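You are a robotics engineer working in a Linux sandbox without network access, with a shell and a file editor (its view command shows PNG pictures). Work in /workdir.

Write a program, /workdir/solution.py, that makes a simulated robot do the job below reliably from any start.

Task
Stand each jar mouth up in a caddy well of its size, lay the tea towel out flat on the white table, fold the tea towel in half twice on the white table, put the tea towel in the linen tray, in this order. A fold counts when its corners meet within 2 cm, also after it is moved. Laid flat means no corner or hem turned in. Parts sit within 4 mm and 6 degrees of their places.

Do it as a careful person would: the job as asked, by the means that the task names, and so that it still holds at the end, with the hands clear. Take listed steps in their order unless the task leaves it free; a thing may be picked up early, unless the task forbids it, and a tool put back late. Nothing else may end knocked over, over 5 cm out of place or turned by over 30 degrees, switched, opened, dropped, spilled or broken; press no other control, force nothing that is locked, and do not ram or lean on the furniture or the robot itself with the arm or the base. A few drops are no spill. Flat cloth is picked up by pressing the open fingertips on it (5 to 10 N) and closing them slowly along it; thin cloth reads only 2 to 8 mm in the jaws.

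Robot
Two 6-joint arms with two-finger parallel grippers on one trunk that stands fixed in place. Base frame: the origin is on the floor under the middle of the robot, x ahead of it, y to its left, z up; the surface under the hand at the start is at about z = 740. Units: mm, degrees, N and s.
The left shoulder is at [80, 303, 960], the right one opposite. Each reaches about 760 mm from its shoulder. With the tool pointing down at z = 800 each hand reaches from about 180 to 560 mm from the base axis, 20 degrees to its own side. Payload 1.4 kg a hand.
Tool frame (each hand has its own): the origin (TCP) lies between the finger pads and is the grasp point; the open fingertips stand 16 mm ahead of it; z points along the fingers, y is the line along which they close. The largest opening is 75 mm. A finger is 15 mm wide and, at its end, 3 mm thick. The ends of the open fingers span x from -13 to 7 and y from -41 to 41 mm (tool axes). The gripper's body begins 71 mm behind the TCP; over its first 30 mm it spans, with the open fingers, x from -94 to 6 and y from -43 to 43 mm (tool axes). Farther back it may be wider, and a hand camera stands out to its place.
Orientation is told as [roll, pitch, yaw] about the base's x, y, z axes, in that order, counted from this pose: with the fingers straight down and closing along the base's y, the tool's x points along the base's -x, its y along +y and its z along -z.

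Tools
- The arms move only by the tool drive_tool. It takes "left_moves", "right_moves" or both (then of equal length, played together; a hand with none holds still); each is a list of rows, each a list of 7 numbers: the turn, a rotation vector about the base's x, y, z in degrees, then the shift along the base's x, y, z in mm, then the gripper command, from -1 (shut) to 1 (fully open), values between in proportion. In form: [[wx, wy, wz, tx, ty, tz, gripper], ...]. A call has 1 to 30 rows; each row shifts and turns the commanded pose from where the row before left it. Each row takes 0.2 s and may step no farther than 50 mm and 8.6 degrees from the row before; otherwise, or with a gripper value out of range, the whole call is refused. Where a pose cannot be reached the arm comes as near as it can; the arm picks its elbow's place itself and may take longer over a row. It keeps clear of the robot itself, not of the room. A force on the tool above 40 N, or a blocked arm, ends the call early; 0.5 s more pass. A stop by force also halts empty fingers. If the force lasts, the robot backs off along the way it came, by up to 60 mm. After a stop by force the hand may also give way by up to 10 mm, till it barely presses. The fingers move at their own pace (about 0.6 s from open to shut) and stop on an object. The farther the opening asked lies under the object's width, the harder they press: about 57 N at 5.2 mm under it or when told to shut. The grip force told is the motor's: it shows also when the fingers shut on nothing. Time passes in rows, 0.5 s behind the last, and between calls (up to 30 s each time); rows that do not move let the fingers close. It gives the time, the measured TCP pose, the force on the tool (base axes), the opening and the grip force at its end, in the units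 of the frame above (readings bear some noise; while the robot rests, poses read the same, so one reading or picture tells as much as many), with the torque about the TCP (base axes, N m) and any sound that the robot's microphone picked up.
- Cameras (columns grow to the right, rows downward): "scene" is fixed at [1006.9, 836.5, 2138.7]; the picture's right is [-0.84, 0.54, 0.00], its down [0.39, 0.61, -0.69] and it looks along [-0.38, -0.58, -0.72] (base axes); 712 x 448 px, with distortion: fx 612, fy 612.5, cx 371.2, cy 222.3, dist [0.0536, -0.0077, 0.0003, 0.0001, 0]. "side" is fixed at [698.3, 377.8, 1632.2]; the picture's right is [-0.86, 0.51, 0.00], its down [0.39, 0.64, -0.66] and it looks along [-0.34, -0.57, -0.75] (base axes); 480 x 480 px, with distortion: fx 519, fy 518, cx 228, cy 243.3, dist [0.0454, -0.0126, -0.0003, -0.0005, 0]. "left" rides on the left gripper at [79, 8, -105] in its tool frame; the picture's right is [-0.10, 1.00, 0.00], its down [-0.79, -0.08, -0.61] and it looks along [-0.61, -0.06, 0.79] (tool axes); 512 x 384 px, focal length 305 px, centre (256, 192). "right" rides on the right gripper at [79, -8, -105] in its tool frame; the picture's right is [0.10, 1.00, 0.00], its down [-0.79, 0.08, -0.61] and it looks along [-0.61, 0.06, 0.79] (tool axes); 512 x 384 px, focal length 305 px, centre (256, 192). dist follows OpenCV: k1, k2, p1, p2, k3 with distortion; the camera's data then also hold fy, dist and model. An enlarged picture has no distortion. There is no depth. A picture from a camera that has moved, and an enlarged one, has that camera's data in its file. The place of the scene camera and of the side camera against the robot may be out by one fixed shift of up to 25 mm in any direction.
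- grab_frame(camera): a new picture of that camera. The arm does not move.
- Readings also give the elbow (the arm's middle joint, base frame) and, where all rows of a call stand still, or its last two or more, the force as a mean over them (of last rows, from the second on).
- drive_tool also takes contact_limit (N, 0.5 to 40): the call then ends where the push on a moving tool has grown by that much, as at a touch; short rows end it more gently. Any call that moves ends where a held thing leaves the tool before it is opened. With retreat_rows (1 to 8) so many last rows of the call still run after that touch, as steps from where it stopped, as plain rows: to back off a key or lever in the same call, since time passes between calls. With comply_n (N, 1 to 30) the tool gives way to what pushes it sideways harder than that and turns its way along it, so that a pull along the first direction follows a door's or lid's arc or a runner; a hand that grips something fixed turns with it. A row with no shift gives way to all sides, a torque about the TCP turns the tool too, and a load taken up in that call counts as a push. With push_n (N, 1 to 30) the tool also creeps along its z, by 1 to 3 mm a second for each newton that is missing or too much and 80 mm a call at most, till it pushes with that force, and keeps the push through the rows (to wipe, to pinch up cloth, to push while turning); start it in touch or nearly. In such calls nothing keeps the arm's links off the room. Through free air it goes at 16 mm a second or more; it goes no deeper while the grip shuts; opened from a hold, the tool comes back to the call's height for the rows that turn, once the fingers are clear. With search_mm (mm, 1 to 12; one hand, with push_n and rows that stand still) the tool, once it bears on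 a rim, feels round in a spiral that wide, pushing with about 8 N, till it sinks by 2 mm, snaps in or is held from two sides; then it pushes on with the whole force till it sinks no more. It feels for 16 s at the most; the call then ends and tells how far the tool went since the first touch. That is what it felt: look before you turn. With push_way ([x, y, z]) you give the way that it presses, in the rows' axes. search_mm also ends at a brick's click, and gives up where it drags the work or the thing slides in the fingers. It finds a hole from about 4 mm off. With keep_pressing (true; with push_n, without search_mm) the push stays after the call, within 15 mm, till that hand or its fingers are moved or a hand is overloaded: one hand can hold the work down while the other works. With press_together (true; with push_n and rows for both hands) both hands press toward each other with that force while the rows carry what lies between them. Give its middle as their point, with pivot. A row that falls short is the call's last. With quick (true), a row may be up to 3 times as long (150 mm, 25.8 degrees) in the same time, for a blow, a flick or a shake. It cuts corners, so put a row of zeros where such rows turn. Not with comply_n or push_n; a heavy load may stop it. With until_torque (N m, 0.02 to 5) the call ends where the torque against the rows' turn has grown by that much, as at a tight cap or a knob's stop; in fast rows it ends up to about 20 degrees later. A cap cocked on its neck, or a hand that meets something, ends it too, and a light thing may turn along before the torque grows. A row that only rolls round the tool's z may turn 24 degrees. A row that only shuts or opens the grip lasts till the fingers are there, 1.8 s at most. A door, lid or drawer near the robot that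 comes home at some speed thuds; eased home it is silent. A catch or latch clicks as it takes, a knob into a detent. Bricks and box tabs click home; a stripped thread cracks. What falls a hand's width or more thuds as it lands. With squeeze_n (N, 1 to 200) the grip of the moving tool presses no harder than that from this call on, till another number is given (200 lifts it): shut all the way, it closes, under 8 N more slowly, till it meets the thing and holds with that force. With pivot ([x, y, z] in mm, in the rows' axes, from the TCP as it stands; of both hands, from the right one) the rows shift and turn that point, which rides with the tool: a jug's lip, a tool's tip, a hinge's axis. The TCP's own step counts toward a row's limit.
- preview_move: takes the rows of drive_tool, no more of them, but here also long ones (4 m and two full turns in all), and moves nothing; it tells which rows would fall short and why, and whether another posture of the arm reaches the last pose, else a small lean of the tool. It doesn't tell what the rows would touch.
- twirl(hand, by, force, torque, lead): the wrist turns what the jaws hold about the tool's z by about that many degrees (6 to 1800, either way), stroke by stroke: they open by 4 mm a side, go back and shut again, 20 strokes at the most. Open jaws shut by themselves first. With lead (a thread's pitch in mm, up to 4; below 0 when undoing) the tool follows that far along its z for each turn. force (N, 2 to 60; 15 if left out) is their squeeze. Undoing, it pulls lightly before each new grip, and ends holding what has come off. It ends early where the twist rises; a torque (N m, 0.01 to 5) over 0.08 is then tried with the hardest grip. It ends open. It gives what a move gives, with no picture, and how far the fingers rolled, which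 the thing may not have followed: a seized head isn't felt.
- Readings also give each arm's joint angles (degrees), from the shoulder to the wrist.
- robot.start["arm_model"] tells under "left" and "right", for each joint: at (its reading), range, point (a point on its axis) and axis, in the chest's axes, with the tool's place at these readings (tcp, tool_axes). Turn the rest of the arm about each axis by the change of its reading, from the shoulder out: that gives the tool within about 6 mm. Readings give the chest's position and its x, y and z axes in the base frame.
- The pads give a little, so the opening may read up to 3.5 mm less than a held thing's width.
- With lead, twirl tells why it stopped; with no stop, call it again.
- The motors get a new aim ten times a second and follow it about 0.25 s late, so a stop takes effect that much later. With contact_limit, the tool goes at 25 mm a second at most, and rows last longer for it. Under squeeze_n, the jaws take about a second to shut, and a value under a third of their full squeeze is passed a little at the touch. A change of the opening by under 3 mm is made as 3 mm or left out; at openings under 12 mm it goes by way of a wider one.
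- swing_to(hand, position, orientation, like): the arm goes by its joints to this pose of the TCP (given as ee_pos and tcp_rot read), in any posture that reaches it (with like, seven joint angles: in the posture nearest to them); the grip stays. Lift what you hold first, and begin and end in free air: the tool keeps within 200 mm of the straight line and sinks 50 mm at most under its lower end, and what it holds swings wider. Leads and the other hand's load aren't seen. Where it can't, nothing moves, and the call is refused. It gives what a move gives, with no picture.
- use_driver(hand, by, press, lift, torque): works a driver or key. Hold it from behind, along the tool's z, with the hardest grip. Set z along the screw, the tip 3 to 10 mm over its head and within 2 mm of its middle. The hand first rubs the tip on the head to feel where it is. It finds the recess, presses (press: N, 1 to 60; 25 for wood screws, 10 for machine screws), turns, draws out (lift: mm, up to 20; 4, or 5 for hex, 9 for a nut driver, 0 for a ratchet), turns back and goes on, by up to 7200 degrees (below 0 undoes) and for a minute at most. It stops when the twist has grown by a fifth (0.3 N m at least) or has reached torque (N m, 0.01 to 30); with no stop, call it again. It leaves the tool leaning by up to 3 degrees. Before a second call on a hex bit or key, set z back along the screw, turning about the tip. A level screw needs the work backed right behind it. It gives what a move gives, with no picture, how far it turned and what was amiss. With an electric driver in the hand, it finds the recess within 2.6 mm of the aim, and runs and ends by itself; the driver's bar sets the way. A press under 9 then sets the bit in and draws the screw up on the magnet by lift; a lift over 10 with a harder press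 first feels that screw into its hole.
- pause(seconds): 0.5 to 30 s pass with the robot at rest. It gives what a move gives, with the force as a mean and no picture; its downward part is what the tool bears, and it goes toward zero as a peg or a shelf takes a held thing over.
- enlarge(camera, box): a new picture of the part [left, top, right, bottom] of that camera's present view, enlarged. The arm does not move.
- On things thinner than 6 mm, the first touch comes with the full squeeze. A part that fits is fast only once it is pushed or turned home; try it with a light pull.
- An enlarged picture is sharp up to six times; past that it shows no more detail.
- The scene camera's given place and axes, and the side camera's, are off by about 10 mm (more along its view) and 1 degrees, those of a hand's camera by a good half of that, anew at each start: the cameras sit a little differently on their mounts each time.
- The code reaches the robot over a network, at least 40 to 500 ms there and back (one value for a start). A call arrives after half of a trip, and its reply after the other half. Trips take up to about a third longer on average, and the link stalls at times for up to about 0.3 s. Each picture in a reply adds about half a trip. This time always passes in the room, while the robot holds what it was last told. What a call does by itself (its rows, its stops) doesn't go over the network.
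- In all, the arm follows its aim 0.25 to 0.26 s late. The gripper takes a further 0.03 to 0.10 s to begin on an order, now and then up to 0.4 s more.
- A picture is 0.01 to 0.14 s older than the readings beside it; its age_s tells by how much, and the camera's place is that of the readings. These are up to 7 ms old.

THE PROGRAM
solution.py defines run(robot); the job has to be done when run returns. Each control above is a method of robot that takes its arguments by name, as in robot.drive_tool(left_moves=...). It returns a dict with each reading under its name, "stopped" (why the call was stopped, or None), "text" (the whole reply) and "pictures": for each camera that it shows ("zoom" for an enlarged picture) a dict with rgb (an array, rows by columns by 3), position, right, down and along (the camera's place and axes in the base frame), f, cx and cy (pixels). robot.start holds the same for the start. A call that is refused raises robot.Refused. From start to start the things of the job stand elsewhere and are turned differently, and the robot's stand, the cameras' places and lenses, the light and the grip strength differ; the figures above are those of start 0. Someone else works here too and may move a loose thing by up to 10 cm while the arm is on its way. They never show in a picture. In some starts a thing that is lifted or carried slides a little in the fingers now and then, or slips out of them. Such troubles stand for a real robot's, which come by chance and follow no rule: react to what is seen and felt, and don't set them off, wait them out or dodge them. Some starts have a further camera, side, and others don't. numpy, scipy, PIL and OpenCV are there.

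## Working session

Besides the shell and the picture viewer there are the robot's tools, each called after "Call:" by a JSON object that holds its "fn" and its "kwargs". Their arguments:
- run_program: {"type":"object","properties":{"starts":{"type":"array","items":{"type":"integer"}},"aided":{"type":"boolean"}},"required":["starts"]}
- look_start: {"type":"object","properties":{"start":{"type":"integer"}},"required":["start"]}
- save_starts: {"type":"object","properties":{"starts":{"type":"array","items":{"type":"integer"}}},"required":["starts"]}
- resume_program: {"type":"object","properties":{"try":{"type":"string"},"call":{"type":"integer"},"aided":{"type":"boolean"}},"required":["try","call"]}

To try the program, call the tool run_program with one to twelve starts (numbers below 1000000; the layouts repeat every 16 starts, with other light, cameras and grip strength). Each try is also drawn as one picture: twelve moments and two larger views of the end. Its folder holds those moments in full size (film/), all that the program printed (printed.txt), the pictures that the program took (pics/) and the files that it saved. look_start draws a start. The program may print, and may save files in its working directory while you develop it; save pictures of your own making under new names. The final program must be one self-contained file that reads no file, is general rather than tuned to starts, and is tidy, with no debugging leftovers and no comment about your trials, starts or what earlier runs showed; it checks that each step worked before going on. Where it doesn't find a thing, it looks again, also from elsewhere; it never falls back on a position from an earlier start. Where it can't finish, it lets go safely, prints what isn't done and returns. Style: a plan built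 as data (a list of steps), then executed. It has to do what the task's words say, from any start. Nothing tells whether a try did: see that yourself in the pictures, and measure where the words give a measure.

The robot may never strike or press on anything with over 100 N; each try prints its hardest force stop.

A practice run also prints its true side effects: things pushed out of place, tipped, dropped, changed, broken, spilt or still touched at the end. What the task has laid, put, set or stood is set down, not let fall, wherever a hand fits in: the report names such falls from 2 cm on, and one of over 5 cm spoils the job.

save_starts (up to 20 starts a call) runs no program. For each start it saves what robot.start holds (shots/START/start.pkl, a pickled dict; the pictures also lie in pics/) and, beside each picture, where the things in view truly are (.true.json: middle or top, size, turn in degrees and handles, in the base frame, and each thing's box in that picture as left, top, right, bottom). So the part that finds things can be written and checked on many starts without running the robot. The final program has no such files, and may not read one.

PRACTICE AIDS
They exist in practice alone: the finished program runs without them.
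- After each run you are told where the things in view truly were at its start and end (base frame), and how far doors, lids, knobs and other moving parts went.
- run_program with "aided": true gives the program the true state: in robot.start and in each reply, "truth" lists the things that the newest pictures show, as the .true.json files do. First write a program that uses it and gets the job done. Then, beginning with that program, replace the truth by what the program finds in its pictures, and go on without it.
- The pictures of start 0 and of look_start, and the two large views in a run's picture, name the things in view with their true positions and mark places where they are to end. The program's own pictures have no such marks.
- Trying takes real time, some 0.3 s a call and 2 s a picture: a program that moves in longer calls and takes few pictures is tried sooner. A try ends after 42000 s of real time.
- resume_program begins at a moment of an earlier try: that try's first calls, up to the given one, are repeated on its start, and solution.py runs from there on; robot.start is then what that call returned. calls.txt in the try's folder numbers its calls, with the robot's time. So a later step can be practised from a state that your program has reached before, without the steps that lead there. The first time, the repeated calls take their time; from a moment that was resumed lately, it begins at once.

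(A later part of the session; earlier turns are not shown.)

```bash
cd /workdir; cat src/72*
```

```text
# ------------------------------------------------------------------------------- hauling the towel

HOVER, NEAR, LOOSE_HOLD = 70.0, 20.0, 20.0
HAND_ANGLES = [np.arange(-75, 76, 15) * DEG, np.arange(-70, 91, 10) * DEG, np.arange(-60, 61, 15) * DEG]
SUBSTEPS, TOP = 6, 4


@dataclass
class Pinch:
    """How the fingers take up cloth and put it down.

    They come down this far open, with their middle `lead` outward of the point at which they meet,
    which lies `depth` inside the cloth. They press with `force`, the outer finger lower by the angle
    `cant`, and stay open by `bulk` at least when they have caught enough. `strictness` tells how much
    the direction in which they close matters, `firmness` how much their slant does and `within` how
    much the place does. They draw the cloth over the table by `drag` and let go at the height `drop`.
    """
    opening: float
    lead: float
    strictness: float
    within: float
    drop: float
    depth: float = 35.0
    drag: float = 70.0
    force: float = 4.0
    bulk: float = 1.4
    cant: float = 0.0
    firmness: float = 1.0


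CORNER_PINCH = Pinch(opening=54, lead=27, strictness=3, within=6, drop=28, cant=2.5 * DEG)
TIP_PINCH = Pinch(opening=70, lead=35, strictness=0.5, within=10, drop=28, depth=52, cant=3 * DEG)
TOP_LAYER_PINCH = Pinch(opening=42, lead=0, strictness=3, within=4, drop=25)
MIDDLE_PINCH = Pinch(opening=42, lead=0, strictness=6, within=2.5, drop=13, drag=120, force=7)
DOUBLE_CORNER_PINCH = Pinch(opening=64, lead=32, strictness=6, within=3, drop=20, force=6, bulk=1, cant=3.2 * DEG, firmness=5)
CREASE_PINCH = Pinch(opening=72, lead=0, strictness=12, within=2.5, drop=10, drag=140, force=8, cant=-3 * DEG)
HOOK = Pinch(opening=46, lead=0, strictness=12, within=1.5, drop=14, cant=58 * DEG, firmness=15)
RESTING_TOUCH = Pinch(opening=14, lead=0, strictness=0.1, within=15, drop=0, force=2)
WIDE_TOUCH = Pinch(opening=70, lead=0, strictness=30, within=8, drop=0, force=2, firmness=30)
TOWING_PINCH = Pinch(opening=54, lead=27, strictness=6, within=4, drop=16, depth=31, force=8, bulk=3, cant=4 * DEG)


@dataclass
class Pull:
    """What one hand does with the towel.

    The fingers meet at the first point of the track, let go at its last point and then move on by
    `sweep`. `outward` is the heading of the line of the fingers that is wanted at each point, and
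    `flips` are the ways round that the hand may be. By `mark` its camera checks the first point.
    """
    arm: Arm
    kind: Pinch
    track: np.ndarray
    outward: np.ndarray
    sweep: np.ndarray
    mark: Patch | None = None
    flips: tuple = (0.0, np.pi)
    tilt: np.ndarray | float = 0.0
    roll: np.ndarray | float = 0.0

    def attitude(self, outward, tilt, roll, flip, twist, lean, cant):
        wanted = turn_about(2, outward + np.pi / 2 + twist) @ turn_about(0, self.kind.cant + tilt) @ turn_about(2, flip + roll)
        return wanted @ turn_about(0, cant) @ attitude(0, lean)


def cheapest_sequence(costs, axes, weight):
    """The cheapest way through one grid of costs after the other; steps cost their square.

    It never moves along the first axis. Returns the cost and the values of the axes on the way.
    """
    totals = [costs[0]]
    for cost in costs[1:]:
        total = totals[-1]
        for index, axis in enumerate(axes[1:], 1):
            steps = weight * (axis[:, None] - axis) ** 2
            total = np.moveaxis((np.moveaxis(total, index, -1)[..., None] + steps).min(axis=-2), -1, index)
        totals.append(total + cost)
    grid = np.stack(np.meshgrid(*axes, indexing="ij"), axis=-1).reshape(-1, len(axes))
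    way = [grid[totals[-1].argmin()]]
    for total in totals[-2::-1]:
        steps = np.where(grid[:, 0] == way[0][0], weight * norm(grid - way[0]) ** 2, np.inf)
        way.insert(0, grid[(total.ravel() + steps).argmin()])
    return totals[-1].min(), np.array(way)


class Haul:
    """One or two hands pinch the towel, take it along their tracks and let go of it.

    A hand's path has a station every SUBSTEPS: over the first point of its track, at each point,
    at the end of the sweep and over that.
    """

    def __init__(self, station, *pulls):
        self.station, self.rig, self.room = station, station.rig, station.room
        self.pulls, self.arms = {pull.arm: pull for pull in pulls}, [pull.arm for pull in pulls]
        self.paths, costs = {}, {}
        for pull in pulls * len(pulls):
            costs[pull.arm], self.paths[pull.arm] = self.steer(pull)
            self.cost = sum(costs.values())
            if self.cost > 1e3 or len(self.paths) == len(pulls) and self.mutual_gap > 20:
                return
        self.cost += 1e3 * (self.mutual_gap < 8)

    def gap(self, arm, joints, other, index):
        return gap_between(arm, joints, other, self.paths[other][index], [self.pulls[a].kind.opening for a in (arm, other)])

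    @property
    def mutual_gap(self):
        arm, other = self.arms[0], self.arms[-1]
        return np.inf if arm is other else self.gap(arm, self.paths[arm], other, slice(None)).min()

    def steer(self, pull):
        """The cost and the joint path of the best attitudes of a hand along its track."""
        arm, other, kind = pull.arm, self.rig.other(pull.arm), pull.kind
        spot, beyond = pull.track[0] + kind.lead * heading(pull.outward[0]), pull.track[-1] + pull.sweep
        tips = np.vstack([spot + HOVER * UP, spot, pull.track[1:], beyond, beyond + HOVER * UP])
        wanted = np.pad(np.column_stack(np.broadcast_arrays(pull.outward, pull.tilt, pull.roll)), ((1, 2), (0, 0)), mode="edge")
        axes, costs = [np.array(pull.flips), *HAND_ANGLES], []
        flip, twist, lean, cant = np.meshgrid(*axes, indexing="ij")
        for index, tip in enumerate(tips):
            joints = arm.reach_tip(tip, pull.attitude(*wanted[index], flip, twist, lean, cant))
            margin = 6 + 2 * arm.slack(joints) / DEG
            usable = (margin > 6) & ((index != 1) | (cant == 0))
            for opening in np.linspace(kind.opening, 0, 4 if index == 1 else 1):
                margin[usable] = np.minimum(margin[usable], self.room.clearance(arm, joints[usable], opening) - 4)
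            usable &= margin > 0
            if not usable.any():
                return np.inf, None
            if other in self.paths:
                gaps = self.gap(arm, joints[usable], other, index * SUBSTEPS)
                margin[usable] = np.minimum(margin[usable], np.maximum(gaps - 14, (gaps - 14) / 6))
            posture = kind.strictness * twist ** 2 + kind.firmness * (cant ** 2 + 0.3 * lean ** 2)
            posture *= 3 if index in (1, len(tips) - 3) else 0.3
            costs.append(np.where(usable, 3 * np.exp(-np.maximum(margin, -20) / 7) + posture, 1e4))
        cost, angles = cheapest_sequence(costs, axes, 2.0)
        stations = np.arange(len(tips)) * SUBSTEPS
        steps = resample(np.column_stack([tips, wanted, angles]), stations, np.arange(stations[-1] + 1))
        path = arm.reach_tip(steps[:, :3], pull.attitude(*steps[:, 3:].T))
        is_sound = (arm.slack(path).min() > -2.5 * DEG and abs(np.diff(path, axis=0)).max() < 20 * DEG
                    and self.room.clearance(arm, path, kind.opening).min() > 2)
        return cost + 1e3 * (not is_sound), path

    def posture(self, arm, station, shift=0.0):
        """An arm's posture at a station of its path, with the hand shifted."""
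        return arm.shift_tip(self.paths[arm][station * SUBSTEPS - (station < 0)], shift)

    @property
    def turn(self):
        """The angle by which the haul turns the towel."""
        one, *others = self.pulls.values()
        headings = bearing(one.track - others[0].track) if others else one.outward
        return headings[-1] - headings[0]

    def hover(self, arms):
        for arm in arms:
            arm.opening = self.pulls[arm].kind.opening
            self.station.travel(arm, self.paths[arm][0], rest=2)

    def sight(self, arm):
        """How far the cloth lies beside where a hand expects it, as far as its camera can tell."""
        mark = self.pulls[arm].mark
        if not mark:
            return np.zeros(3)
        view = self.station.look(self.station.cameras[arm.name])
        findings = [replace(mark, corner=mark.corner + rise * UP).locate(view) for rise in range(-9, 10, 3)]
        match, shift = max(findings, key=lambda finding: finding[0])
        return shift * (match > 0.6)

    def shift(self, arm, shift, first=0):
        self.paths[arm][first:] = arm.shift_tip(self.paths[arm][first:], shift)

    def approach(self, towel):
        station = self.station
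        station.park(*[arm for arm in station.arms if arm not in self.arms] or self.arms[1:])
        self.hover(self.arms)
        if any(map(towel.has_moved, station.watch(surroundings(towel.outline, 60)))):
            raise Trouble("the tea towel has been moved")
        for arm in self.arms:
            self.shift(arm, self.sight(arm))

    def press(self, arms, force):
        """Presses open fingertips on their spots; those that come down beside them try again."""
        shifts = {arm: np.zeros(3) for arm in arms}
        for attempt in range(4):
            self.rig.follow({arm: straight(arm, arm.joints, self.posture(arm, 1, shift + NEAR * UP))
                             for arm, shift in shifts.items()}, speed=0.4, rest=0)
            self.rig.follow({arm: [self.posture(arm, 1, shift - 3 * UP)] for arm, shift in shifts.items()},
                            speed=0.15, press=force, rest=2)
            misses = {arm: at_height(arm.tip - arm.tip_at(self.posture(arm, 1)), 0.0) for arm in shifts}
            shifts = {arm: shifts[arm] - 0.8 * miss for arm, miss in misses.items()
                      if norm(miss) > self.pulls[arm].kind.within + attempt}
            if not shifts:
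                return

    def shut(self, aims, opening=0.0):
        """Closes jaws at some aims, going on when the gathering cloth is taken for a slip."""
        for _ in range(3):
            with suppress(Slip):
                self.rig.send({arm: [aim] * 2 for arm, aim in aims.items()}, [opening] * 2)
                return

    def lift(self, arms, height):
        with suppress(Slip):
            self.rig.follow({arm: [arm.shift_tip(arm.joints, height * UP)] for arm in arms}, rest=2)

    def gather(self, arms, kind):
        """Closes pressed fingers slowly along the cloth, keeping up the push."""
        aims = {}
        for arm in arms:
            tool = arm.pose[1]
            line = at_height(tool[:, 1], 0.0) * (tool[:, 1] @ heading(self.pulls[arm].outward[0]))
            canted = arm.reach_tip(arm.tip, tilted(0.6 * kind.cant * line) @ tool)
            aims[arm] = arm.aim + np.outer(np.linspace(0.3, 1, 5), arm.shift_tip(canted, -kind.lead * line) - arm.joints)
        with suppress(Slip):
            self.rig.send(aims, np.linspace(kind.opening, LOOSE_HOLD, 5))
        for opening in (LOOSE_HOLD, 0.0):
            self.shut({arm: aim[-1] for arm, aim in aims.items()}, opening)

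    def pinch(self, arms):
        """Takes up the cloth, trying again and harder where the fingers catch too little."""
        kind = self.pulls[arms[0]].kind
        for attempt in range(4):
            self.press(arms, kind.force + 1.5 * attempt)
            self.gather(arms, kind)
            self.lift(arms, 10)
            arms = [arm for arm in arms if arm.width < kind.bulk]
            if not arms:
                return
            self.rig.follow({arm: [self.posture(arm, 1, NEAR * UP)] for arm in arms}, speed=0.3)
            self.rig.set_jaws(dict.fromkeys(arms, kind.opening))
        raise Trouble("the fingers do not catch the towel")

    def advance(self, first, last, speed=0.6):
        """Follows a part of the paths; cloth that slips from one hand in the air is still laid down by the other."""
        parts = {arm: path[first:last + 1] for arm, path in self.paths.items()}
        try:
            self.rig.follow(parts, speed, rest=2)
        except Slip:
            reached = first + sum(norm(part - arm.joints) for arm, part in parts.items()).argmin()
            if reached < 2.5 * SUBSTEPS:
                raise
            self.advance(reached, last, speed)

    def span(self, index):
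        return norm(np.subtract(*(arm.tip_at(path[index]) for arm, path in self.paths.items())))

    def stretch(self, first, last):
        """Parts the hands along their paths till the cloth holds them back, and keeps them that far apart."""
        one, two = self.arms
        steps = int(np.clip(np.ceil((self.span(last) - self.span(first)) / 35), 1, last - first))
        for index in np.linspace(first, last, steps + 1)[1:].round().astype(int):
            self.advance(index, index, speed=0.3)
            if self.span(index) - norm(one.tip - two.tip) > 22:
                break
        inward = unit(two.tip - one.tip) * max(self.span(last) - norm(one.tip - two.tip), 0) / 2
        self.shift(one, inward, last)
        self.shift(two, -inward, last)

    def carry(self):
        first, top = 2 * SUBSTEPS, (TOP + 1) * SUBSTEPS
        if len(self.arms) == 2:
            self.advance(first, top)
            first = top + SUBSTEPS
            self.stretch(top, first)
        self.advance(first, -2 * SUBSTEPS - 1)
        self.rig.settle({arm: self.posture(arm, -2) for arm in self.arms}, within=6, tries=1)

    def release(self, arms, opening=None):
        self.rig.set_jaws({arm: opening or self.pulls[arm].kind.opening for arm in arms})
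        self.rig.follow({arm: self.paths[arm][-2 * SUBSTEPS:] for arm in arms}, speed=0.35)

    def run(self, towel):
        self.approach(towel)
        self.pinch(self.arms)
        self.carry()
        self.release(self.arms)


class Hooking(Haul):
    """The second hand lifts a corner of the towel, so that the first can put a finger under all layers,
    run it along the edge and shut on it there."""

    def run(self, towel):
        hook, helper = self.arms
        self.approach(towel)
        self.pinch([helper])
        for first, last, speed in ((2, 3, 0.4), (3, 6, 0.2)):
            self.advance(first * SUBSTEPS, last * SUBSTEPS, speed)
            self.rig.settle({hook: self.posture(hook, last)}, within=HOOK.within, tries=3)
        across = hook.pose[1][:, 1]
        onto_lower_finger = self.posture(hook, 6, -0.3 * HOOK.opening * np.sign(across[2]) * across)
        with suppress(Slip):
            self.rig.follow({hook: [onto_lower_finger]}, speed=0.15, opening=4.0)
        self.shut({hook: hook.aim})
        self.rig.follow({helper: self.paths[helper][6 * SUBSTEPS:-2 * SUBSTEPS]}, speed=0.3)
        self.release([helper])
        if hook.width < HOOK.bulk:
            raise Trouble("the finger does not get under the towel")


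class Doubling(Haul):
    """Lifts the halved towel by its middle line. A pinch at its open side would take the top layer alone,
    so the first hand hooks it there; the second then pinches the crease."""

    def __init__(self, station, hook, pinch, hooking):
        super().__init__(station, hook, pinch)
        self.hooking, self.cost = hooking, self.cost + hooking.cost

    def gather(self, arms, kind):
        """The stiff crease is pushed up into an arch, and that is gripped clear of the table."""
        (arm,) = arms
        with suppress(Slip):
            self.rig.send({arm: [arm.aim] * 5}, np.linspace(kind.opening, kind.opening / 2, 5))
        raised = arm.shift_tip(arm.joints, 10 * UP)
        with suppress(Slip):
            self.rig.follow({arm: [(arm.joints + raised) / 2]})
            self.rig.settle({arm: raised}, within=3, tries=3)
        self.shut({arm: arm.aim})

    def run(self, towel):
        hook, helper = self.arms
        self.station.park(helper)
        self.hover([hook])
        self.hooking.shift(hook, self.sight(hook))
        self.hooking.run(towel)
        self.hover([helper])
        self.shift(helper, self.sight(helper))
        self.pinch([helper])
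        self.carry()
        self.release([hook], 14.0)
        self.release([helper])


class Slide(Haul):
    """Fingertips that rest on the towel move all its layers over the table together."""

    def run(self, towel):
        force = self.pulls[self.arms[0]].kind.force
        self.approach(towel)
        self.press(self.arms, force)
        self.rig.follow({arm: path[SUBSTEPS:-2 * SUBSTEPS] for arm, path in self.paths.items()},
                        speed=0.4, press=force, rest=2, sliding=True)
        self.rig.follow({arm: arm.shift_tip(np.tile(arm.joints, (3, 1)), np.outer([15, 40, HOVER], UP))
                         for arm in self.arms}, speed=0.4)


@dataclass
class Option:
    """A haul that is not worked out yet, with a rough cost."""
    cost: float
    pulls: list
    make: Callable = Haul

    def __lt__(self, other):
        return self.cost < other.cost


def best_haul(station, options, enough=5):
    """The best of the first few options that the arms can carry out."""
    found = []
    for option in sorted(options):
        haul = option.make(station, *option.pulls)
        if haul.cost < 1e3:
            found.append((option.cost + haul.cost, haul))
        if len(found) == enough:
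            break
    return min(found, key=lambda pair: pair[0], default=(0, None))[1]
```

```bash
cd /workdir; cat src/74*
```

```text
# -------------------------------------------------------------- spreading, folding and putting away

GRIP_INWARD, SLIDE_LAG = 13.0, 7 * DEG
CREASE_ROLL, DOUBLE_CREASE_ROLL = 4.0, 14.0
HOOK_ABOVE = np.array([25, 21, 18, 16, 15, 15, 14, 10, 7, 5, 5])
HOOK_AHEAD = np.array([13, 13, 10, 8, 8, 8, 8, 10, 14, 18, 18])
HOOK_TILT = np.array([0, 2, 16, 26, 26, 26, 26, 26, 20, 14, 12]) * DEG
HOOK_ROLL = np.array([0, 0, 18, 45, 65, 65, 65, 67, 73, 82, 85]) * DEG


def reach_cost(room, arm, points):
    """Roughly how awkward it is for a hand to work at some points."""
    radius = norm((points - arm.base)[..., :2])
    free = [room.free_space(at_height(points, z)) - needed for z, needed in ((TABLE_Z + 50, 25), (TRUNK_BOTTOM + 25, 35))]
    return 3 * np.exp(-np.min([*free, (625 - radius) / 3, (radius - 190) / 2], axis=0).clip(min=-200) / 15)


def working_cost(room, arms, points):
    """Roughly how awkward it is for one or two hands to work at their points at the same time."""
    cost = sum(reach_cost(room, arm, spots) for arm, spots in zip(arms, points))
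    if len(arms) == 2:
        forearms = ([(spots + share * (arm.base - spots))[..., :2] for share in (0, 0.22, 0.45)]
                    for arm, spots in zip(arms, points))
        cost += 3 * np.exp((140 - np.min([norm(a - b) for a, b in itertools.product(*forearms)], axis=0)) / 35)
        line, middle = points[0] - points[1], (points[0] + points[1]) / 2
        best_line = np.pi / 2 - 0.7 * bearing(middle)
        cost += (wrap(bearing(line) - best_line, np.pi) * 600 / (norm(line) + 1)) ** 2
    return cost


def hook_cost(arm, point, inward):
    """How awkward it is for a hand to lie on its side at a point, with its fingers pointing `inward`."""
    spoke = (point - arm.base)[..., :2]
    beyond = np.minimum(abs(norm(spoke) - 455) - 160, 200)
    return (wrap(arm.side * (bearing(spoke) - bearing(inward)) - 66 * DEG) / (12 * DEG)) ** 2 + 4 * np.exp(beyond / 25)


def far_cost(arm, point, line, reach):
    """How awkward it is to pinch along a line beyond `reach`, where the hand has to lean, which it can only across that line."""
    spoke = at_height(point - arm.base, 0.0)
    return 3 * np.exp(np.minimum(norm(spoke) - reach - 100 * norm(np.cross(unit(spoke), unit(line))), 200) / 25)


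def best_places(room, outline, facing, cost_of, count=5):
    """Poses (cost, middle, axes) for a shape on the table: clear of all else, and little turned.

    The outline is given in the shape's own axes, which now have the heading `facing`. `cost_of`
    is handed a function that places such points in all poses, and gives the further cost of each.
    """
    middles, axes = table_points(room.table, 20), turn_about(2, np.arange(0, 360, 10) * DEG)
    middles = middles[room.open_table(middles) > 70]

    def placed(points):
        return middles[:, None, None] + at_height(points, 0.0) @ np.swapaxes(axes, 1, 2)

    grid = Grid(room.table.middle, 800, 5)
    gaps = sample(np.float32(room.open_table(at_height(grid.points, TABLE_Z))), grid.to_cells(placed(outline)), -300)
    costs = 3 * np.exp((12.0 - gaps.min(axis=-1).astype(float)) / 15)
    costs += 1.5 * wrap(bearing(axes[..., 0]) - facing) ** 2 + cost_of(placed)
    for _ in range(count if len(middles) else 0):
        spot, turn = np.unravel_index(costs.argmin(), costs.shape)
        yield costs[spot, turn], middles[spot], axes[turn]
        costs[np.outer(norm(middles - middles[spot]) < 50, axes[:, :, 0] @ axes[turn, :, 0] > 0.9)] = np.inf


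def laying_track(start, end, way, hang, kind):
    """Lifts cloth that hangs this far clear of the table, halts there, then trails it down taut along `way`."""
    heights = [hang + 20, hang - 6, *kind.drop + (hang - kind.drop) * np.array([0.78, 0.45, 0.04, 0])]
    descent = end - np.outer([1, 0.94, 0.6, 0.32, 0.1, 0], (hang + kind.drag) * way) + np.outer(heights, UP)
    rise = np.array([[0, 0], [0.02, 0.12], [0.22, 0.45], [0.58, 0.8], [1, 1]])
    return np.vstack([start + (descent[0] - start) * rise[:, [0, 0, 1]], descent])


def round_shoulder(arm, track):
    """The track with its rise bent round an arm's shoulder, and the angle by which the arm swivels."""
    ends, track = at_height(track[[0, TOP]] - arm.base, 0.0), track.copy()
    swivels, radii = (np.interp([0.28, 0.62], (0, 1), values) for values in (bearing(ends), norm(ends)))
    track[2:TOP] = at_height(arm.base + heading(swivels) * np.maximum(radii, 390)[:, None], track[2:TOP, 2] + 30)
    return track, np.diff(bearing(ends))[0]


def laying_pulls(arms, kind, grips, outwards, along, track, way, span=None):
    """The pulls that take a held line along a track and turn it across `way`, and a cost for crossed arms."""
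    track, swivel = round_shoulder(arms[0], track) if len(arms) == 1 else (track, 0.0)
    places, turn = (grips - grips.mean(axis=0)) @ along, swivel + wrap(bearing(left_of(way)) - bearing(along) - swivel)
    parted = places * span / np.ptp(places) if span else places
    turns, is_past_top = np.interp(np.arange(len(track)), [1, TOP], [0, turn]), np.arange(len(track)) > TOP
    line = heading(bearing(along) + turns)
    pulls = [Pull(arm, kind, track + line * np.where(is_past_top, late, early)[:, None], bearing(outward) + turns,
                  (12 if span else 28) * way + 6 * np.sign(late) * line[-1] + 11 * UP)
             for arm, outward, early, late in zip(arms, outwards, places, parted)]
    return pulls, np.exp(5 * (line @ unit(arms[0].base - arms[-1].base)).max())


def lays(station, grips, outwards, along, size, kind, span=None, hook=None):
    """Ways to pinch the towel at some points, lift it and lay it on the table with the held line leading.

    The cloth comes to lie left of that line, which runs `along`, and is expected to have this size,
    along the line and across it. With a `span`, two hands pull it taut and part by that much at most.
    `hook` is the number of the hand that lies on its side, if one does.
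    """
    room, front, options = station.room, size[1] / 2, []
    hang = np.hypot(size[1], size[0] / 2 * (len(grips) == 1)) - (18 if kind is MIDDLE_PINCH else GRIP_INWARD)
    ahead, behind = max(0.3 * kind.drag, 0), max(0.7 * kind.drag, -60)
    outline = rectangle_outline((front + (ahead + behind) / 2, size[0] / 2), 0, 40, None, 0).points + [(ahead - behind) / 2, 0, 0]

    def cost_of(arms, placed):
        sides = np.linspace(-0.5, 0.5, len(arms)) * (span or np.ptp(grips @ along))
        stops = [placed([(x, y) for x in (front, -front, front - hang - kind.drag)]) for y in sides]
        cost, ends = working_cost(room, arms, stops).sum(axis=-1), placed([(front - 15, 0), (15 - front, 0)])
        if hook is not None:
            cost += hook_cost(arms[hook], stops[hook], stops[1 - hook] - stops[hook]).mean(axis=-1)
        elif kind is not MIDDLE_PINCH and (size[0] > size[1] or len(arms) == 1):
            cost += 2 * working_cost(room, station.arms, [ends, ends[..., ::-1, :]]).min(axis=-1)
        return cost

    for arms in itertools.permutations(station.arms, len(grips)):
        if hook is not None and arms[hook].side * (grips[hook] - grips[1 - hook])[1] < 0:
            continue
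        for placing, middle, axes in best_places(room, outline, bearing(along) - np.pi / 2, partial(cost_of, arms)):
            way = axes[:, 0]
            track = laying_track(grips.mean(axis=0), middle + (front - 18) * way, way, hang, kind)
            pulls, crossing = laying_pulls(arms, kind, grips, outwards, along, track, way, span)
            options.append(Option(working_cost(room, arms, grips) + placing + crossing, pulls))
    return options


def corner_grip(towel, end, along, inward, depth):
    """Where to pinch the corner from which a hem runs `along`."""
    x, y = np.array([along, inward]) @ (towel.points - end).T
    across = y[(abs(x - depth) < 8) & (y > -25)].min(initial=25) + GRIP_INWARD
    return end + across * inward + along * (x[(abs(y - across) < 6) & (x > -25)].min(initial=25) + depth)


def hem_spreads(station, towel, start, end, kind):
    along = unit(end - start)
    grips = np.array([corner_grip(towel, point, way * along, left_of(along), kind.depth) for point, way in ((start, 1), (end, -1))])
    size = (TOWEL_LENGTH, TOWEL_WIDTH) if norm(end - start) > TOWEL_WIDTH + 15 else (TOWEL_WIDTH, TOWEL_LENGTH)
    return lays(station, grips, (-along, along), unit(grips[1] - grips[0]), size, kind, size[0] - 2 * kind.depth + 25)


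def tip_spreads(station, towel, tips, kind):
    """Ways to stretch the towel between two of its tips or, by one tip, to bring it within reach of both hands."""
    outwards = np.array([unit(tip - towel.points[norm(towel.points - tip) < 70].mean(axis=0)) for tip in tips])
    grips = tips - kind.depth * outwards
    if len(tips) == 1:
        return lays(station, grips, outwards, left_of(outwards[0]), (TOWEL_WIDTH / 2, TOWEL_LENGTH), kind)
    return [option for order in ([0, 1], [1, 0]) for option in lays(
        station, grips[order], outwards[order], unit(grips[order[1]] - grips[order[0]]),
        (TOWEL_LENGTH + 50, TOWEL_WIDTH), kind, TOWEL_LENGTH + 45)]


def spreads(station, towel, held, peeling=False):
    """Lists of ways to open the towel, the most promising first; none takes it just where it was last held."""
    def is_new(*points):
        return any(norm(held - point).min(initial=1e3) > 75 for point in points)

    hems = [hem for hem in towel.hems()
            if hem.alignment > 0.28 and 220 < norm(hem.end - hem.start) < 1.05 * TOWEL_LENGTH and is_new(hem.start, hem.end)]
    for drag in (CORNER_PINCH.drag, 20, -70):
        kind = replace(TOP_LAYER_PINCH if peeling else CORNER_PINCH, drag=drag)
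        yield [replace(option, cost=option.cost + hem.flaw / 8) for hem in hems
               for option in hem_spreads(station, towel, hem.start, hem.end, kind)]
    pairs = sorted(itertools.combinations(towel.tips(), 2), key=lambda pair: -norm(pair[0] - pair[1]))
    for tips in [pair for pair in pairs if is_new(*pair)][:3] + [[tip] for tip in towel.tips()]:
        yield tip_spreads(station, towel, np.array(tips), TOP_LAYER_PINCH if peeling else TIP_PINCH)


def middle_lines(corners):
    """The shorter middle line of an oblong, either way round: its ends, its direction and the size of the half."""
    sides = side_lengths(corners)
    for side in np.argsort(sides)[:2]:
        first, second, third, fourth = np.roll(corners, -side, axis=0)
        ends = np.array([first + fourth, second + third]) / 2
        yield ends, unit(ends[1] - ends[0]), (sides[side], sides[side - 1] / 2)


def halvings(station, oblong):
    """Ways to halve the flat towel: lifted by its middle line and pulled taut, it hangs and lies down folded."""
    options = []
    for ends, along, size in middle_lines(oblong.corners):
        inwards, across = np.array([along, -along]), left_of(along)
        for option in lays(station, ends + 18 * inwards + CREASE_ROLL * across, [across] * 2, along, size, MIDDLE_PINCH, size[0] - 14):
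            for pull, end, inward in zip(option.pulls, ends, inwards):
                pull.mark = Patch(at_height(end - 5 * CHECK * across, CLOTH_Z), np.array([across, inward]), oblong.pale, (5 * CHECK, 26))
            options.append(option)
    return options


def hook_pull(pull, pinch):
    """A pull made over for a hook. The crease forms ahead of it, and the other hand has cloth gathered in its jaws."""
    line = unit(at_height(pull.track - pinch.track, 0.0))
    ahead = left_of(line) * np.sign(left_of(line[-1]) @ pull.sweep)
    track = pull.track + np.outer(HOOK_ABOVE, UP) + HOOK_AHEAD[:, None] * ahead
    track[:2, 2] = TABLE_Z + np.array([27, 35])
    sense = np.sign(left_of(line[-1]) @ ahead[-1])
    return Pull(pull.arm, HOOK, track, np.unwrap(bearing(line)), 45 * line[-1] + 14 * UP, tilt=HOOK_TILT, roll=-sense * HOOK_ROLL)


def hooking_pulls(hook, helper):
    """The pulls that bring a hook to the start of its own, from the corner that its mark counts from."""
    corner, (along, inward) = at_height(hook.mark.corner, TABLE_Z), hook.mark.hems
    axes, entry = np.array([along, inward, UP]), (corner - hook.track[0]) @ along + 70
    plough = [*[(entry, -80, 30)] * 2, (entry, -72, 3), (entry, 10, 3), (0.6 * entry, 6, 2), (0, 0, 0), (0, 0, 0)]
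    peel = [(15, 52, 0), (15, 48, 12), *[(23, 30, 55)] * 3, (21, 30, 45), (17, 36, DOUBLE_CORNER_PINCH.drop)]
    outward = np.full(len(peel), bearing(-inward))
    return [Pull(hook.arm, HOOK, hook.track[0] + plough @ axes, outward, 0 * UP, flips=hook.flips),
            Pull(helper, DOUBLE_CORNER_PINCH, corner + peel @ axes, outward, 12 * UP - 10 * along, replace(hook.mark, spot=(26, 26)))]


def doublings(station, oblong):
    """Ways to fold the halved towel again by its middle line, laying it away from the robot with the hook's camera behind."""
    ends, along, size = max(middle_lines(oblong.corners), key=lambda line: -left_of(line[1])[0])
    order, near, options, hooking = np.argsort(ends @ oblong.front), left_of(along), [], None
    edge, inward = ends[order[0]], unit(ends[order[1]] - ends[order[0]])
    mark = Patch(at_height(edge + 4 * CHECK * near, CLOTH_Z + 3), np.array([-near, inward]), oblong.pale, (4 * CHECK, 26))
    grips = ends + np.outer(np.array([28, 42])[order] * [1, -1], along) + DOUBLE_CREASE_ROLL * near
    for drag, penalty in ((CREASE_PINCH.drag, 0), (70, 8)):
        for option in lays(station, grips, [near] * 2, along, size, replace(CREASE_PINCH, drag=drag), size[0] - 48, order[0]):
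            pinch = replace(option.pulls[order[1]], mark=replace(mark, spot=(4 * CHECK, 140)))
            hook = replace(hook_pull(option.pulls[order[0]], pinch), mark=mark, flips=(np.pi * (near @ left_of(inward) < 0),))
            hooking = hooking or Hooking(station, *hooking_pulls(hook, pinch.arm))
            if hooking.cost > 1e3:
                return []
            options.append(Option(option.cost + penalty, [hook, pinch, hooking], Doubling))
    return options


def towings(station, oblong):
    """Ways to tow the folded towel over the rim into the tray, by the middle of its first crease."""
    tray, (middle, axes, half) = station.room.tray, oblong.frame
    grip = middle + (half[0] - TOWING_PINCH.depth) * axes[:, 0]
    grip[2] = TRAY_FLOOR if tray.outside(grip) < 0 else TABLE_Z
    way = max(heading(tray.place[2] + np.arange(4) * np.pi / 2), key=lambda way: way @ (tray.middle - middle + 100 * axes[:, 0]))
    end = at_height(tray.middle, TRAY_FLOOR) + (half[0] - TOWING_PINCH.depth + 10) * way
    curve = CubicHermiteSpline([0, 1], [grip, end], norm(end - grip) * np.array([axes[:, 0], way]))
    shares, heights = [0, 0.04, 0.11, 0.27, 0.46, 0.64, 0.79, 0.91, 1], [0, 12, 30, 47, 47, 46, 40, 30, TOWING_PINCH.drop]
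    track, headings = curve(shares) + np.outer(heights, UP), np.unwrap(bearing(curve(shares, 1)))
    return [Option(reach_cost(station.room, arm, track).max(), [Pull(arm, TOWING_PINCH, track, headings, 5 * way + 10 * UP)])
            for arm in station.arms if np.ptp(headings) < 75 * DEG]


def halving_cost(station, placed):
    """How awkward it is to halve a flat towel whose length runs along its own x."""
    spots = [placed([(0, y)]) for y in (TOWEL_WIDTH / 2 - 20, 20 - TOWEL_WIDTH / 2)]
    return 2 * np.min([working_cost(station.room, arms, spots).sum(axis=-1) for arms in itertools.permutations(station.arms)], axis=0)


def towing_cost(station, placed):
    """How crooked the way into the tray is for a towel whose first crease faces its own x."""
    tray, middle, edge = station.room.tray, placed([(0, 0)])[..., 0, :], placed([(TOWEL_LENGTH / 4, 0)])[..., 0, :]
    onward = bearing(tray.middle - edge)
    return 8 * (wrap(onward - bearing(edge - middle)) ** 2 + wrap(onward - tray.place[2], np.pi / 2) ** 2)


def doubling_cost(station, placed):
    """How awkward it is to fold a halved towel whose crease faces its own x, and to tow it from there."""
    costs = []
    for hook, helper in itertools.permutations(station.arms):
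        spots = [(-70, 0), (55, 0), (55, 100), (-45, 140), (-110, 70), (-200, 80), (-200, -40), (-290, 80), (-290, -40)]
        edge, crease, beside, corner, entry, *hand = np.moveaxis(placed(spots * np.array([1, -hook.side])), -2, 0)
        inward, room_for_hand = crease - edge, station.room.free_space(at_height(hand, TABLE_Z + 75)).min(axis=0)
        costs.append(sum(hook_cost(hook, point, inward) / 2 for point in (edge, entry))
                     + far_cost(helper, crease, beside - crease, 545) + far_cost(helper, corner, inward, 510)
                     + sum(reach_cost(station.room, helper, point) for point in (crease, corner)) + 3 * np.exp((30 - room_for_hand) / 20))
    return np.min(costs, axis=0) + np.minimum(towing_cost(station, placed), 40) / 4


def resting_pulls(station, middles, turns, half, facing):
    """Pulls that move a towel along with some middles and turns: a small one by one hand, any other by two."""
    for angle in np.arange(0, 360, 15) * DEG:
        if half.max() < 125:
            yield from ([Pull(arm, WIDE_TOUCH, middles, angle + turns, 10 * UP, flips=(0.0,))] for arm in station.arms)
        else:
            radius = ((half - 25) / (abs(heading(angle - facing)[:2]) + 1e-6)).min()
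            spokes = heading(angle + turns) * (radius + 5 * np.sign(np.arange(len(turns))))[:, None]
            yield [Pull(arm, RESTING_TOUCH, track, angle + np.pi / 2 + 0.5 * (turns + turns.mean()), 10 * UP)
                   for arm, track in zip(station.arms, [middles + spokes, middles - spokes])]


def better_places(station, oblong, ways, cost_of, gain):
    """Up to two poses (cost, middle, axes) in which the towel lies better for one of the `ways`, by `gain` at least."""
    def haul_cost(moved):
        haul = best_haul(station, sorted(ways(station, moved))[:8], enough=2)
        return haul.cost / 2 if haul else np.inf

    (middle, axes, half), places, present = oblong.frame, [], haul_cost(oblong)
    limit = cost_of(station, lambda points: middle + at_height(points, 0.0) @ axes.T) + present - gain
    outline = rectangle_outline(half, 0, 40, None, 0).points
    for cost, *pose in best_places(station.room, outline, bearing(axes[:, 0]), partial(cost_of, station), 30):
        if cost + min(present, 10) > limit or len(places) == 2:
            break
        cost += haul_cost(oblong.moved(*pose))
        places += [(cost, *pose)] * int(cost < limit)
    return places


def slides(station, oblong, places, part):
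    """Ways to slide and turn the towel to one of some places, or a part of the way there."""
    room, options, shares = station.room, [], np.linspace(0, 1, 6)
    middle, axes, half = oblong.frame
    facing, outline = bearing(axes[:, 0]), rectangle_outline(half, 0, 40, None, 0).points
    for placing, goal, goal_axes in places:
        turn = np.clip(part * wrap(bearing(goal_axes[:, 0]) - facing), -100 * DEG, 100 * DEG)
        turns, middles = shares * (turn + np.clip(turn, -SLIDE_LAG, SLIDE_LAG)), middle + np.outer(part * shares, goal - middle)
        swept = middles[:, None] + outline @ np.swapaxes(turn_about(2, facing + turns), 1, 2)
        placing += 3 * np.exp(-room.open_table(swept).min() / 10)
        for pulls in resting_pulls(station, middles, turns, half, facing):
            arms, tracks = [pull.arm for pull in pulls], [pull.track for pull in pulls]
            crossing = np.exp(-5 * unit(tracks[0] - tracks[-1])[:, 1].min())
            options.append(Option(placing + crossing + working_cost(room, arms, tracks).max(), pulls, Slide))
    return sorted(options)[:40]


@dataclass
class Shape:
    """The least and the greatest short and long sides of an oblong, and how ragged it may be."""
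    least: tuple
    most: tuple
    raggedness: float

    def fits(self, towel):
        return (towel.sides > self.least).all() and (towel.sides < self.most).all() and towel.raggedness < self.raggedness


FLAT = Shape((299, 377), (325, 404), 16)
HALVED = Shape((175, 295), (203, 325), 18)
QUARTERED = Shape((125, 165), (175, 215), 22)


class TowelWork:
    """The steps with the towel. After each haul it is looked at anew; `closed_side` is the way that its first crease faces."""

    def __init__(self, station):
        self.station, self.held, self.closed_side = station, np.zeros((0, 3)), np.zeros(3)

    @cached_property
    def towel(self):
        return see_towel(self.station, self.station.room.towel)

    def haul(self, choices):
        """Carries out the best haul from the first list of ways that has a feasible one."""
        station, towel = self.station, self.towel
        haul = next(filter(None, (best_haul(station, options) for options in choices)), None)
        del self.towel
        if not haul:
            raise Trouble("the tea towel is out of reach")
        self.held, station.room.towel = np.zeros((0, 3)), table_points(station.room.table)[:, :2]
        try:
            haul.run(towel)
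        except Trouble:
            station.let_go()
            return
        pulls = list(haul.pulls.values())
        self.held = at_height([pull.track[-1] for pull in pulls], TABLE_Z)
        tracks = [pull.track[min(TOP + 2, len(pull.track) - 2):] for pull in pulls]
        station.room.towel = surroundings(np.linspace(tracks[0], tracks[-1], 6), 70)[:, :2]
        self.closed_side = turn_about(2, haul.turn) @ self.closed_side
        if pulls[0].kind is MIDDLE_PINCH:
            self.closed_side = unit(at_height(sum(pull.sweep for pull in pulls), 0.0))

    def haul_in_place(self, ways, front, cost_of, patience):
        """Carries out one of the `ways`, or else a slide, if the towel lies awkwardly for them."""
        station, oblong = self.station, Oblong(self.towel.corners, front, self.towel.pale_way())
        slide = partial(slides, station, oblong, better_places(station, oblong, ways, cost_of, 3.0 * 2 ** patience))
        self.haul(choice() for choice in (partial(slide, 1), partial(slide, 0.5), partial(ways, station, oblong)))

    def spread(self):
        peeling = False
        for _ in range(10):
            if FLAT.fits(self.towel):
                return
            peeling = not peeling and self.towel.area < 0.62 * TOWEL_AREA and self.towel.raggedness < 30
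            self.haul(spreads(self.station, self.towel, self.held, peeling))
        if not FLAT.fits(self.towel):
            raise Trouble("the tea towel does not come to lie flat")

    def halve(self):
        for attempt in range(5):
            if FLAT.fits(self.towel):
                length = max(np.diff(self.towel.corners, axis=0), key=norm)
                self.haul_in_place(halvings, length, halving_cost, attempt)
        if not HALVED.fits(self.towel):
            raise Trouble("the corners of the first fold do not meet")

    def quarter(self):
        for attempt in range(6):
            if HALVED.fits(self.towel):
                self.haul_in_place(doublings, self.closed_side, doubling_cost, attempt)
        if not QUARTERED.fits(self.towel):
            raise Trouble("the corners of the second fold do not meet")

    def stow(self):
        station, room = self.station, self.station.room
        for attempt in range(6):
            locate_tray(station, station.overlook(station.arms, room.tray.middle + square_steps(240, 60)))
            self.haul_in_place(towings, self.closed_side, towing_cost, attempt)
            locate_tray(station, self.towel.views)
            if not QUARTERED.fits(self.towel):
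                raise Trouble("the folds have come apart")
            if room.tray.outside(self.towel.outline).max() < 0:
                return
        raise Trouble("the tea towel does not lie within the tray")
```

```bash
cd /workdir; cat src/80*; cat src/9*
```

```text
# ---------------------------------------------------------------------------------------- the plan

@dataclass
class Step:
    """A part of the job. If it fails and has tries left, the work goes on `back` steps before it."""
    aim: str
    action: Callable
    tries: int = 1
    back: int = 0


def make_plan(station):
    towel = TowelWork(station)
    return [
        Step("find the things on the table", partial(survey, station), tries=3),
        Step("stand the jars in the caddy", partial(stand_jars, station)),
        Step("lay the tea towel out flat", towel.spread, tries=2),
        Step("fold the tea towel in half", towel.halve, tries=4, back=1),
        Step("fold the tea towel in half again", towel.quarter, tries=3, back=2),
        Step("put the tea towel in the linen tray", towel.stow, tries=3, back=3),
        Step("take the hands clear", station.park, tries=2),
    ]


def run(robot):
    station = Station(robot)
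    plan, done = make_plan(station), 0
    while done < len(plan):
        step = plan[done]
        try:
            step.action()
            done += 1
        except (Trouble, ValueError, IndexError, cv2.error) as trouble:
            step.tries -= 1
            with suppress(Trouble):
                station.let_go()
                station.park()
            if not step.tries:
                print(f"Not done: {'; '.join(step.aim for step in plan[done:-1] or plan[-1:])} ({trouble}).")
                return
            done -= step.backcat: 'src/9*': No such file or directory
```

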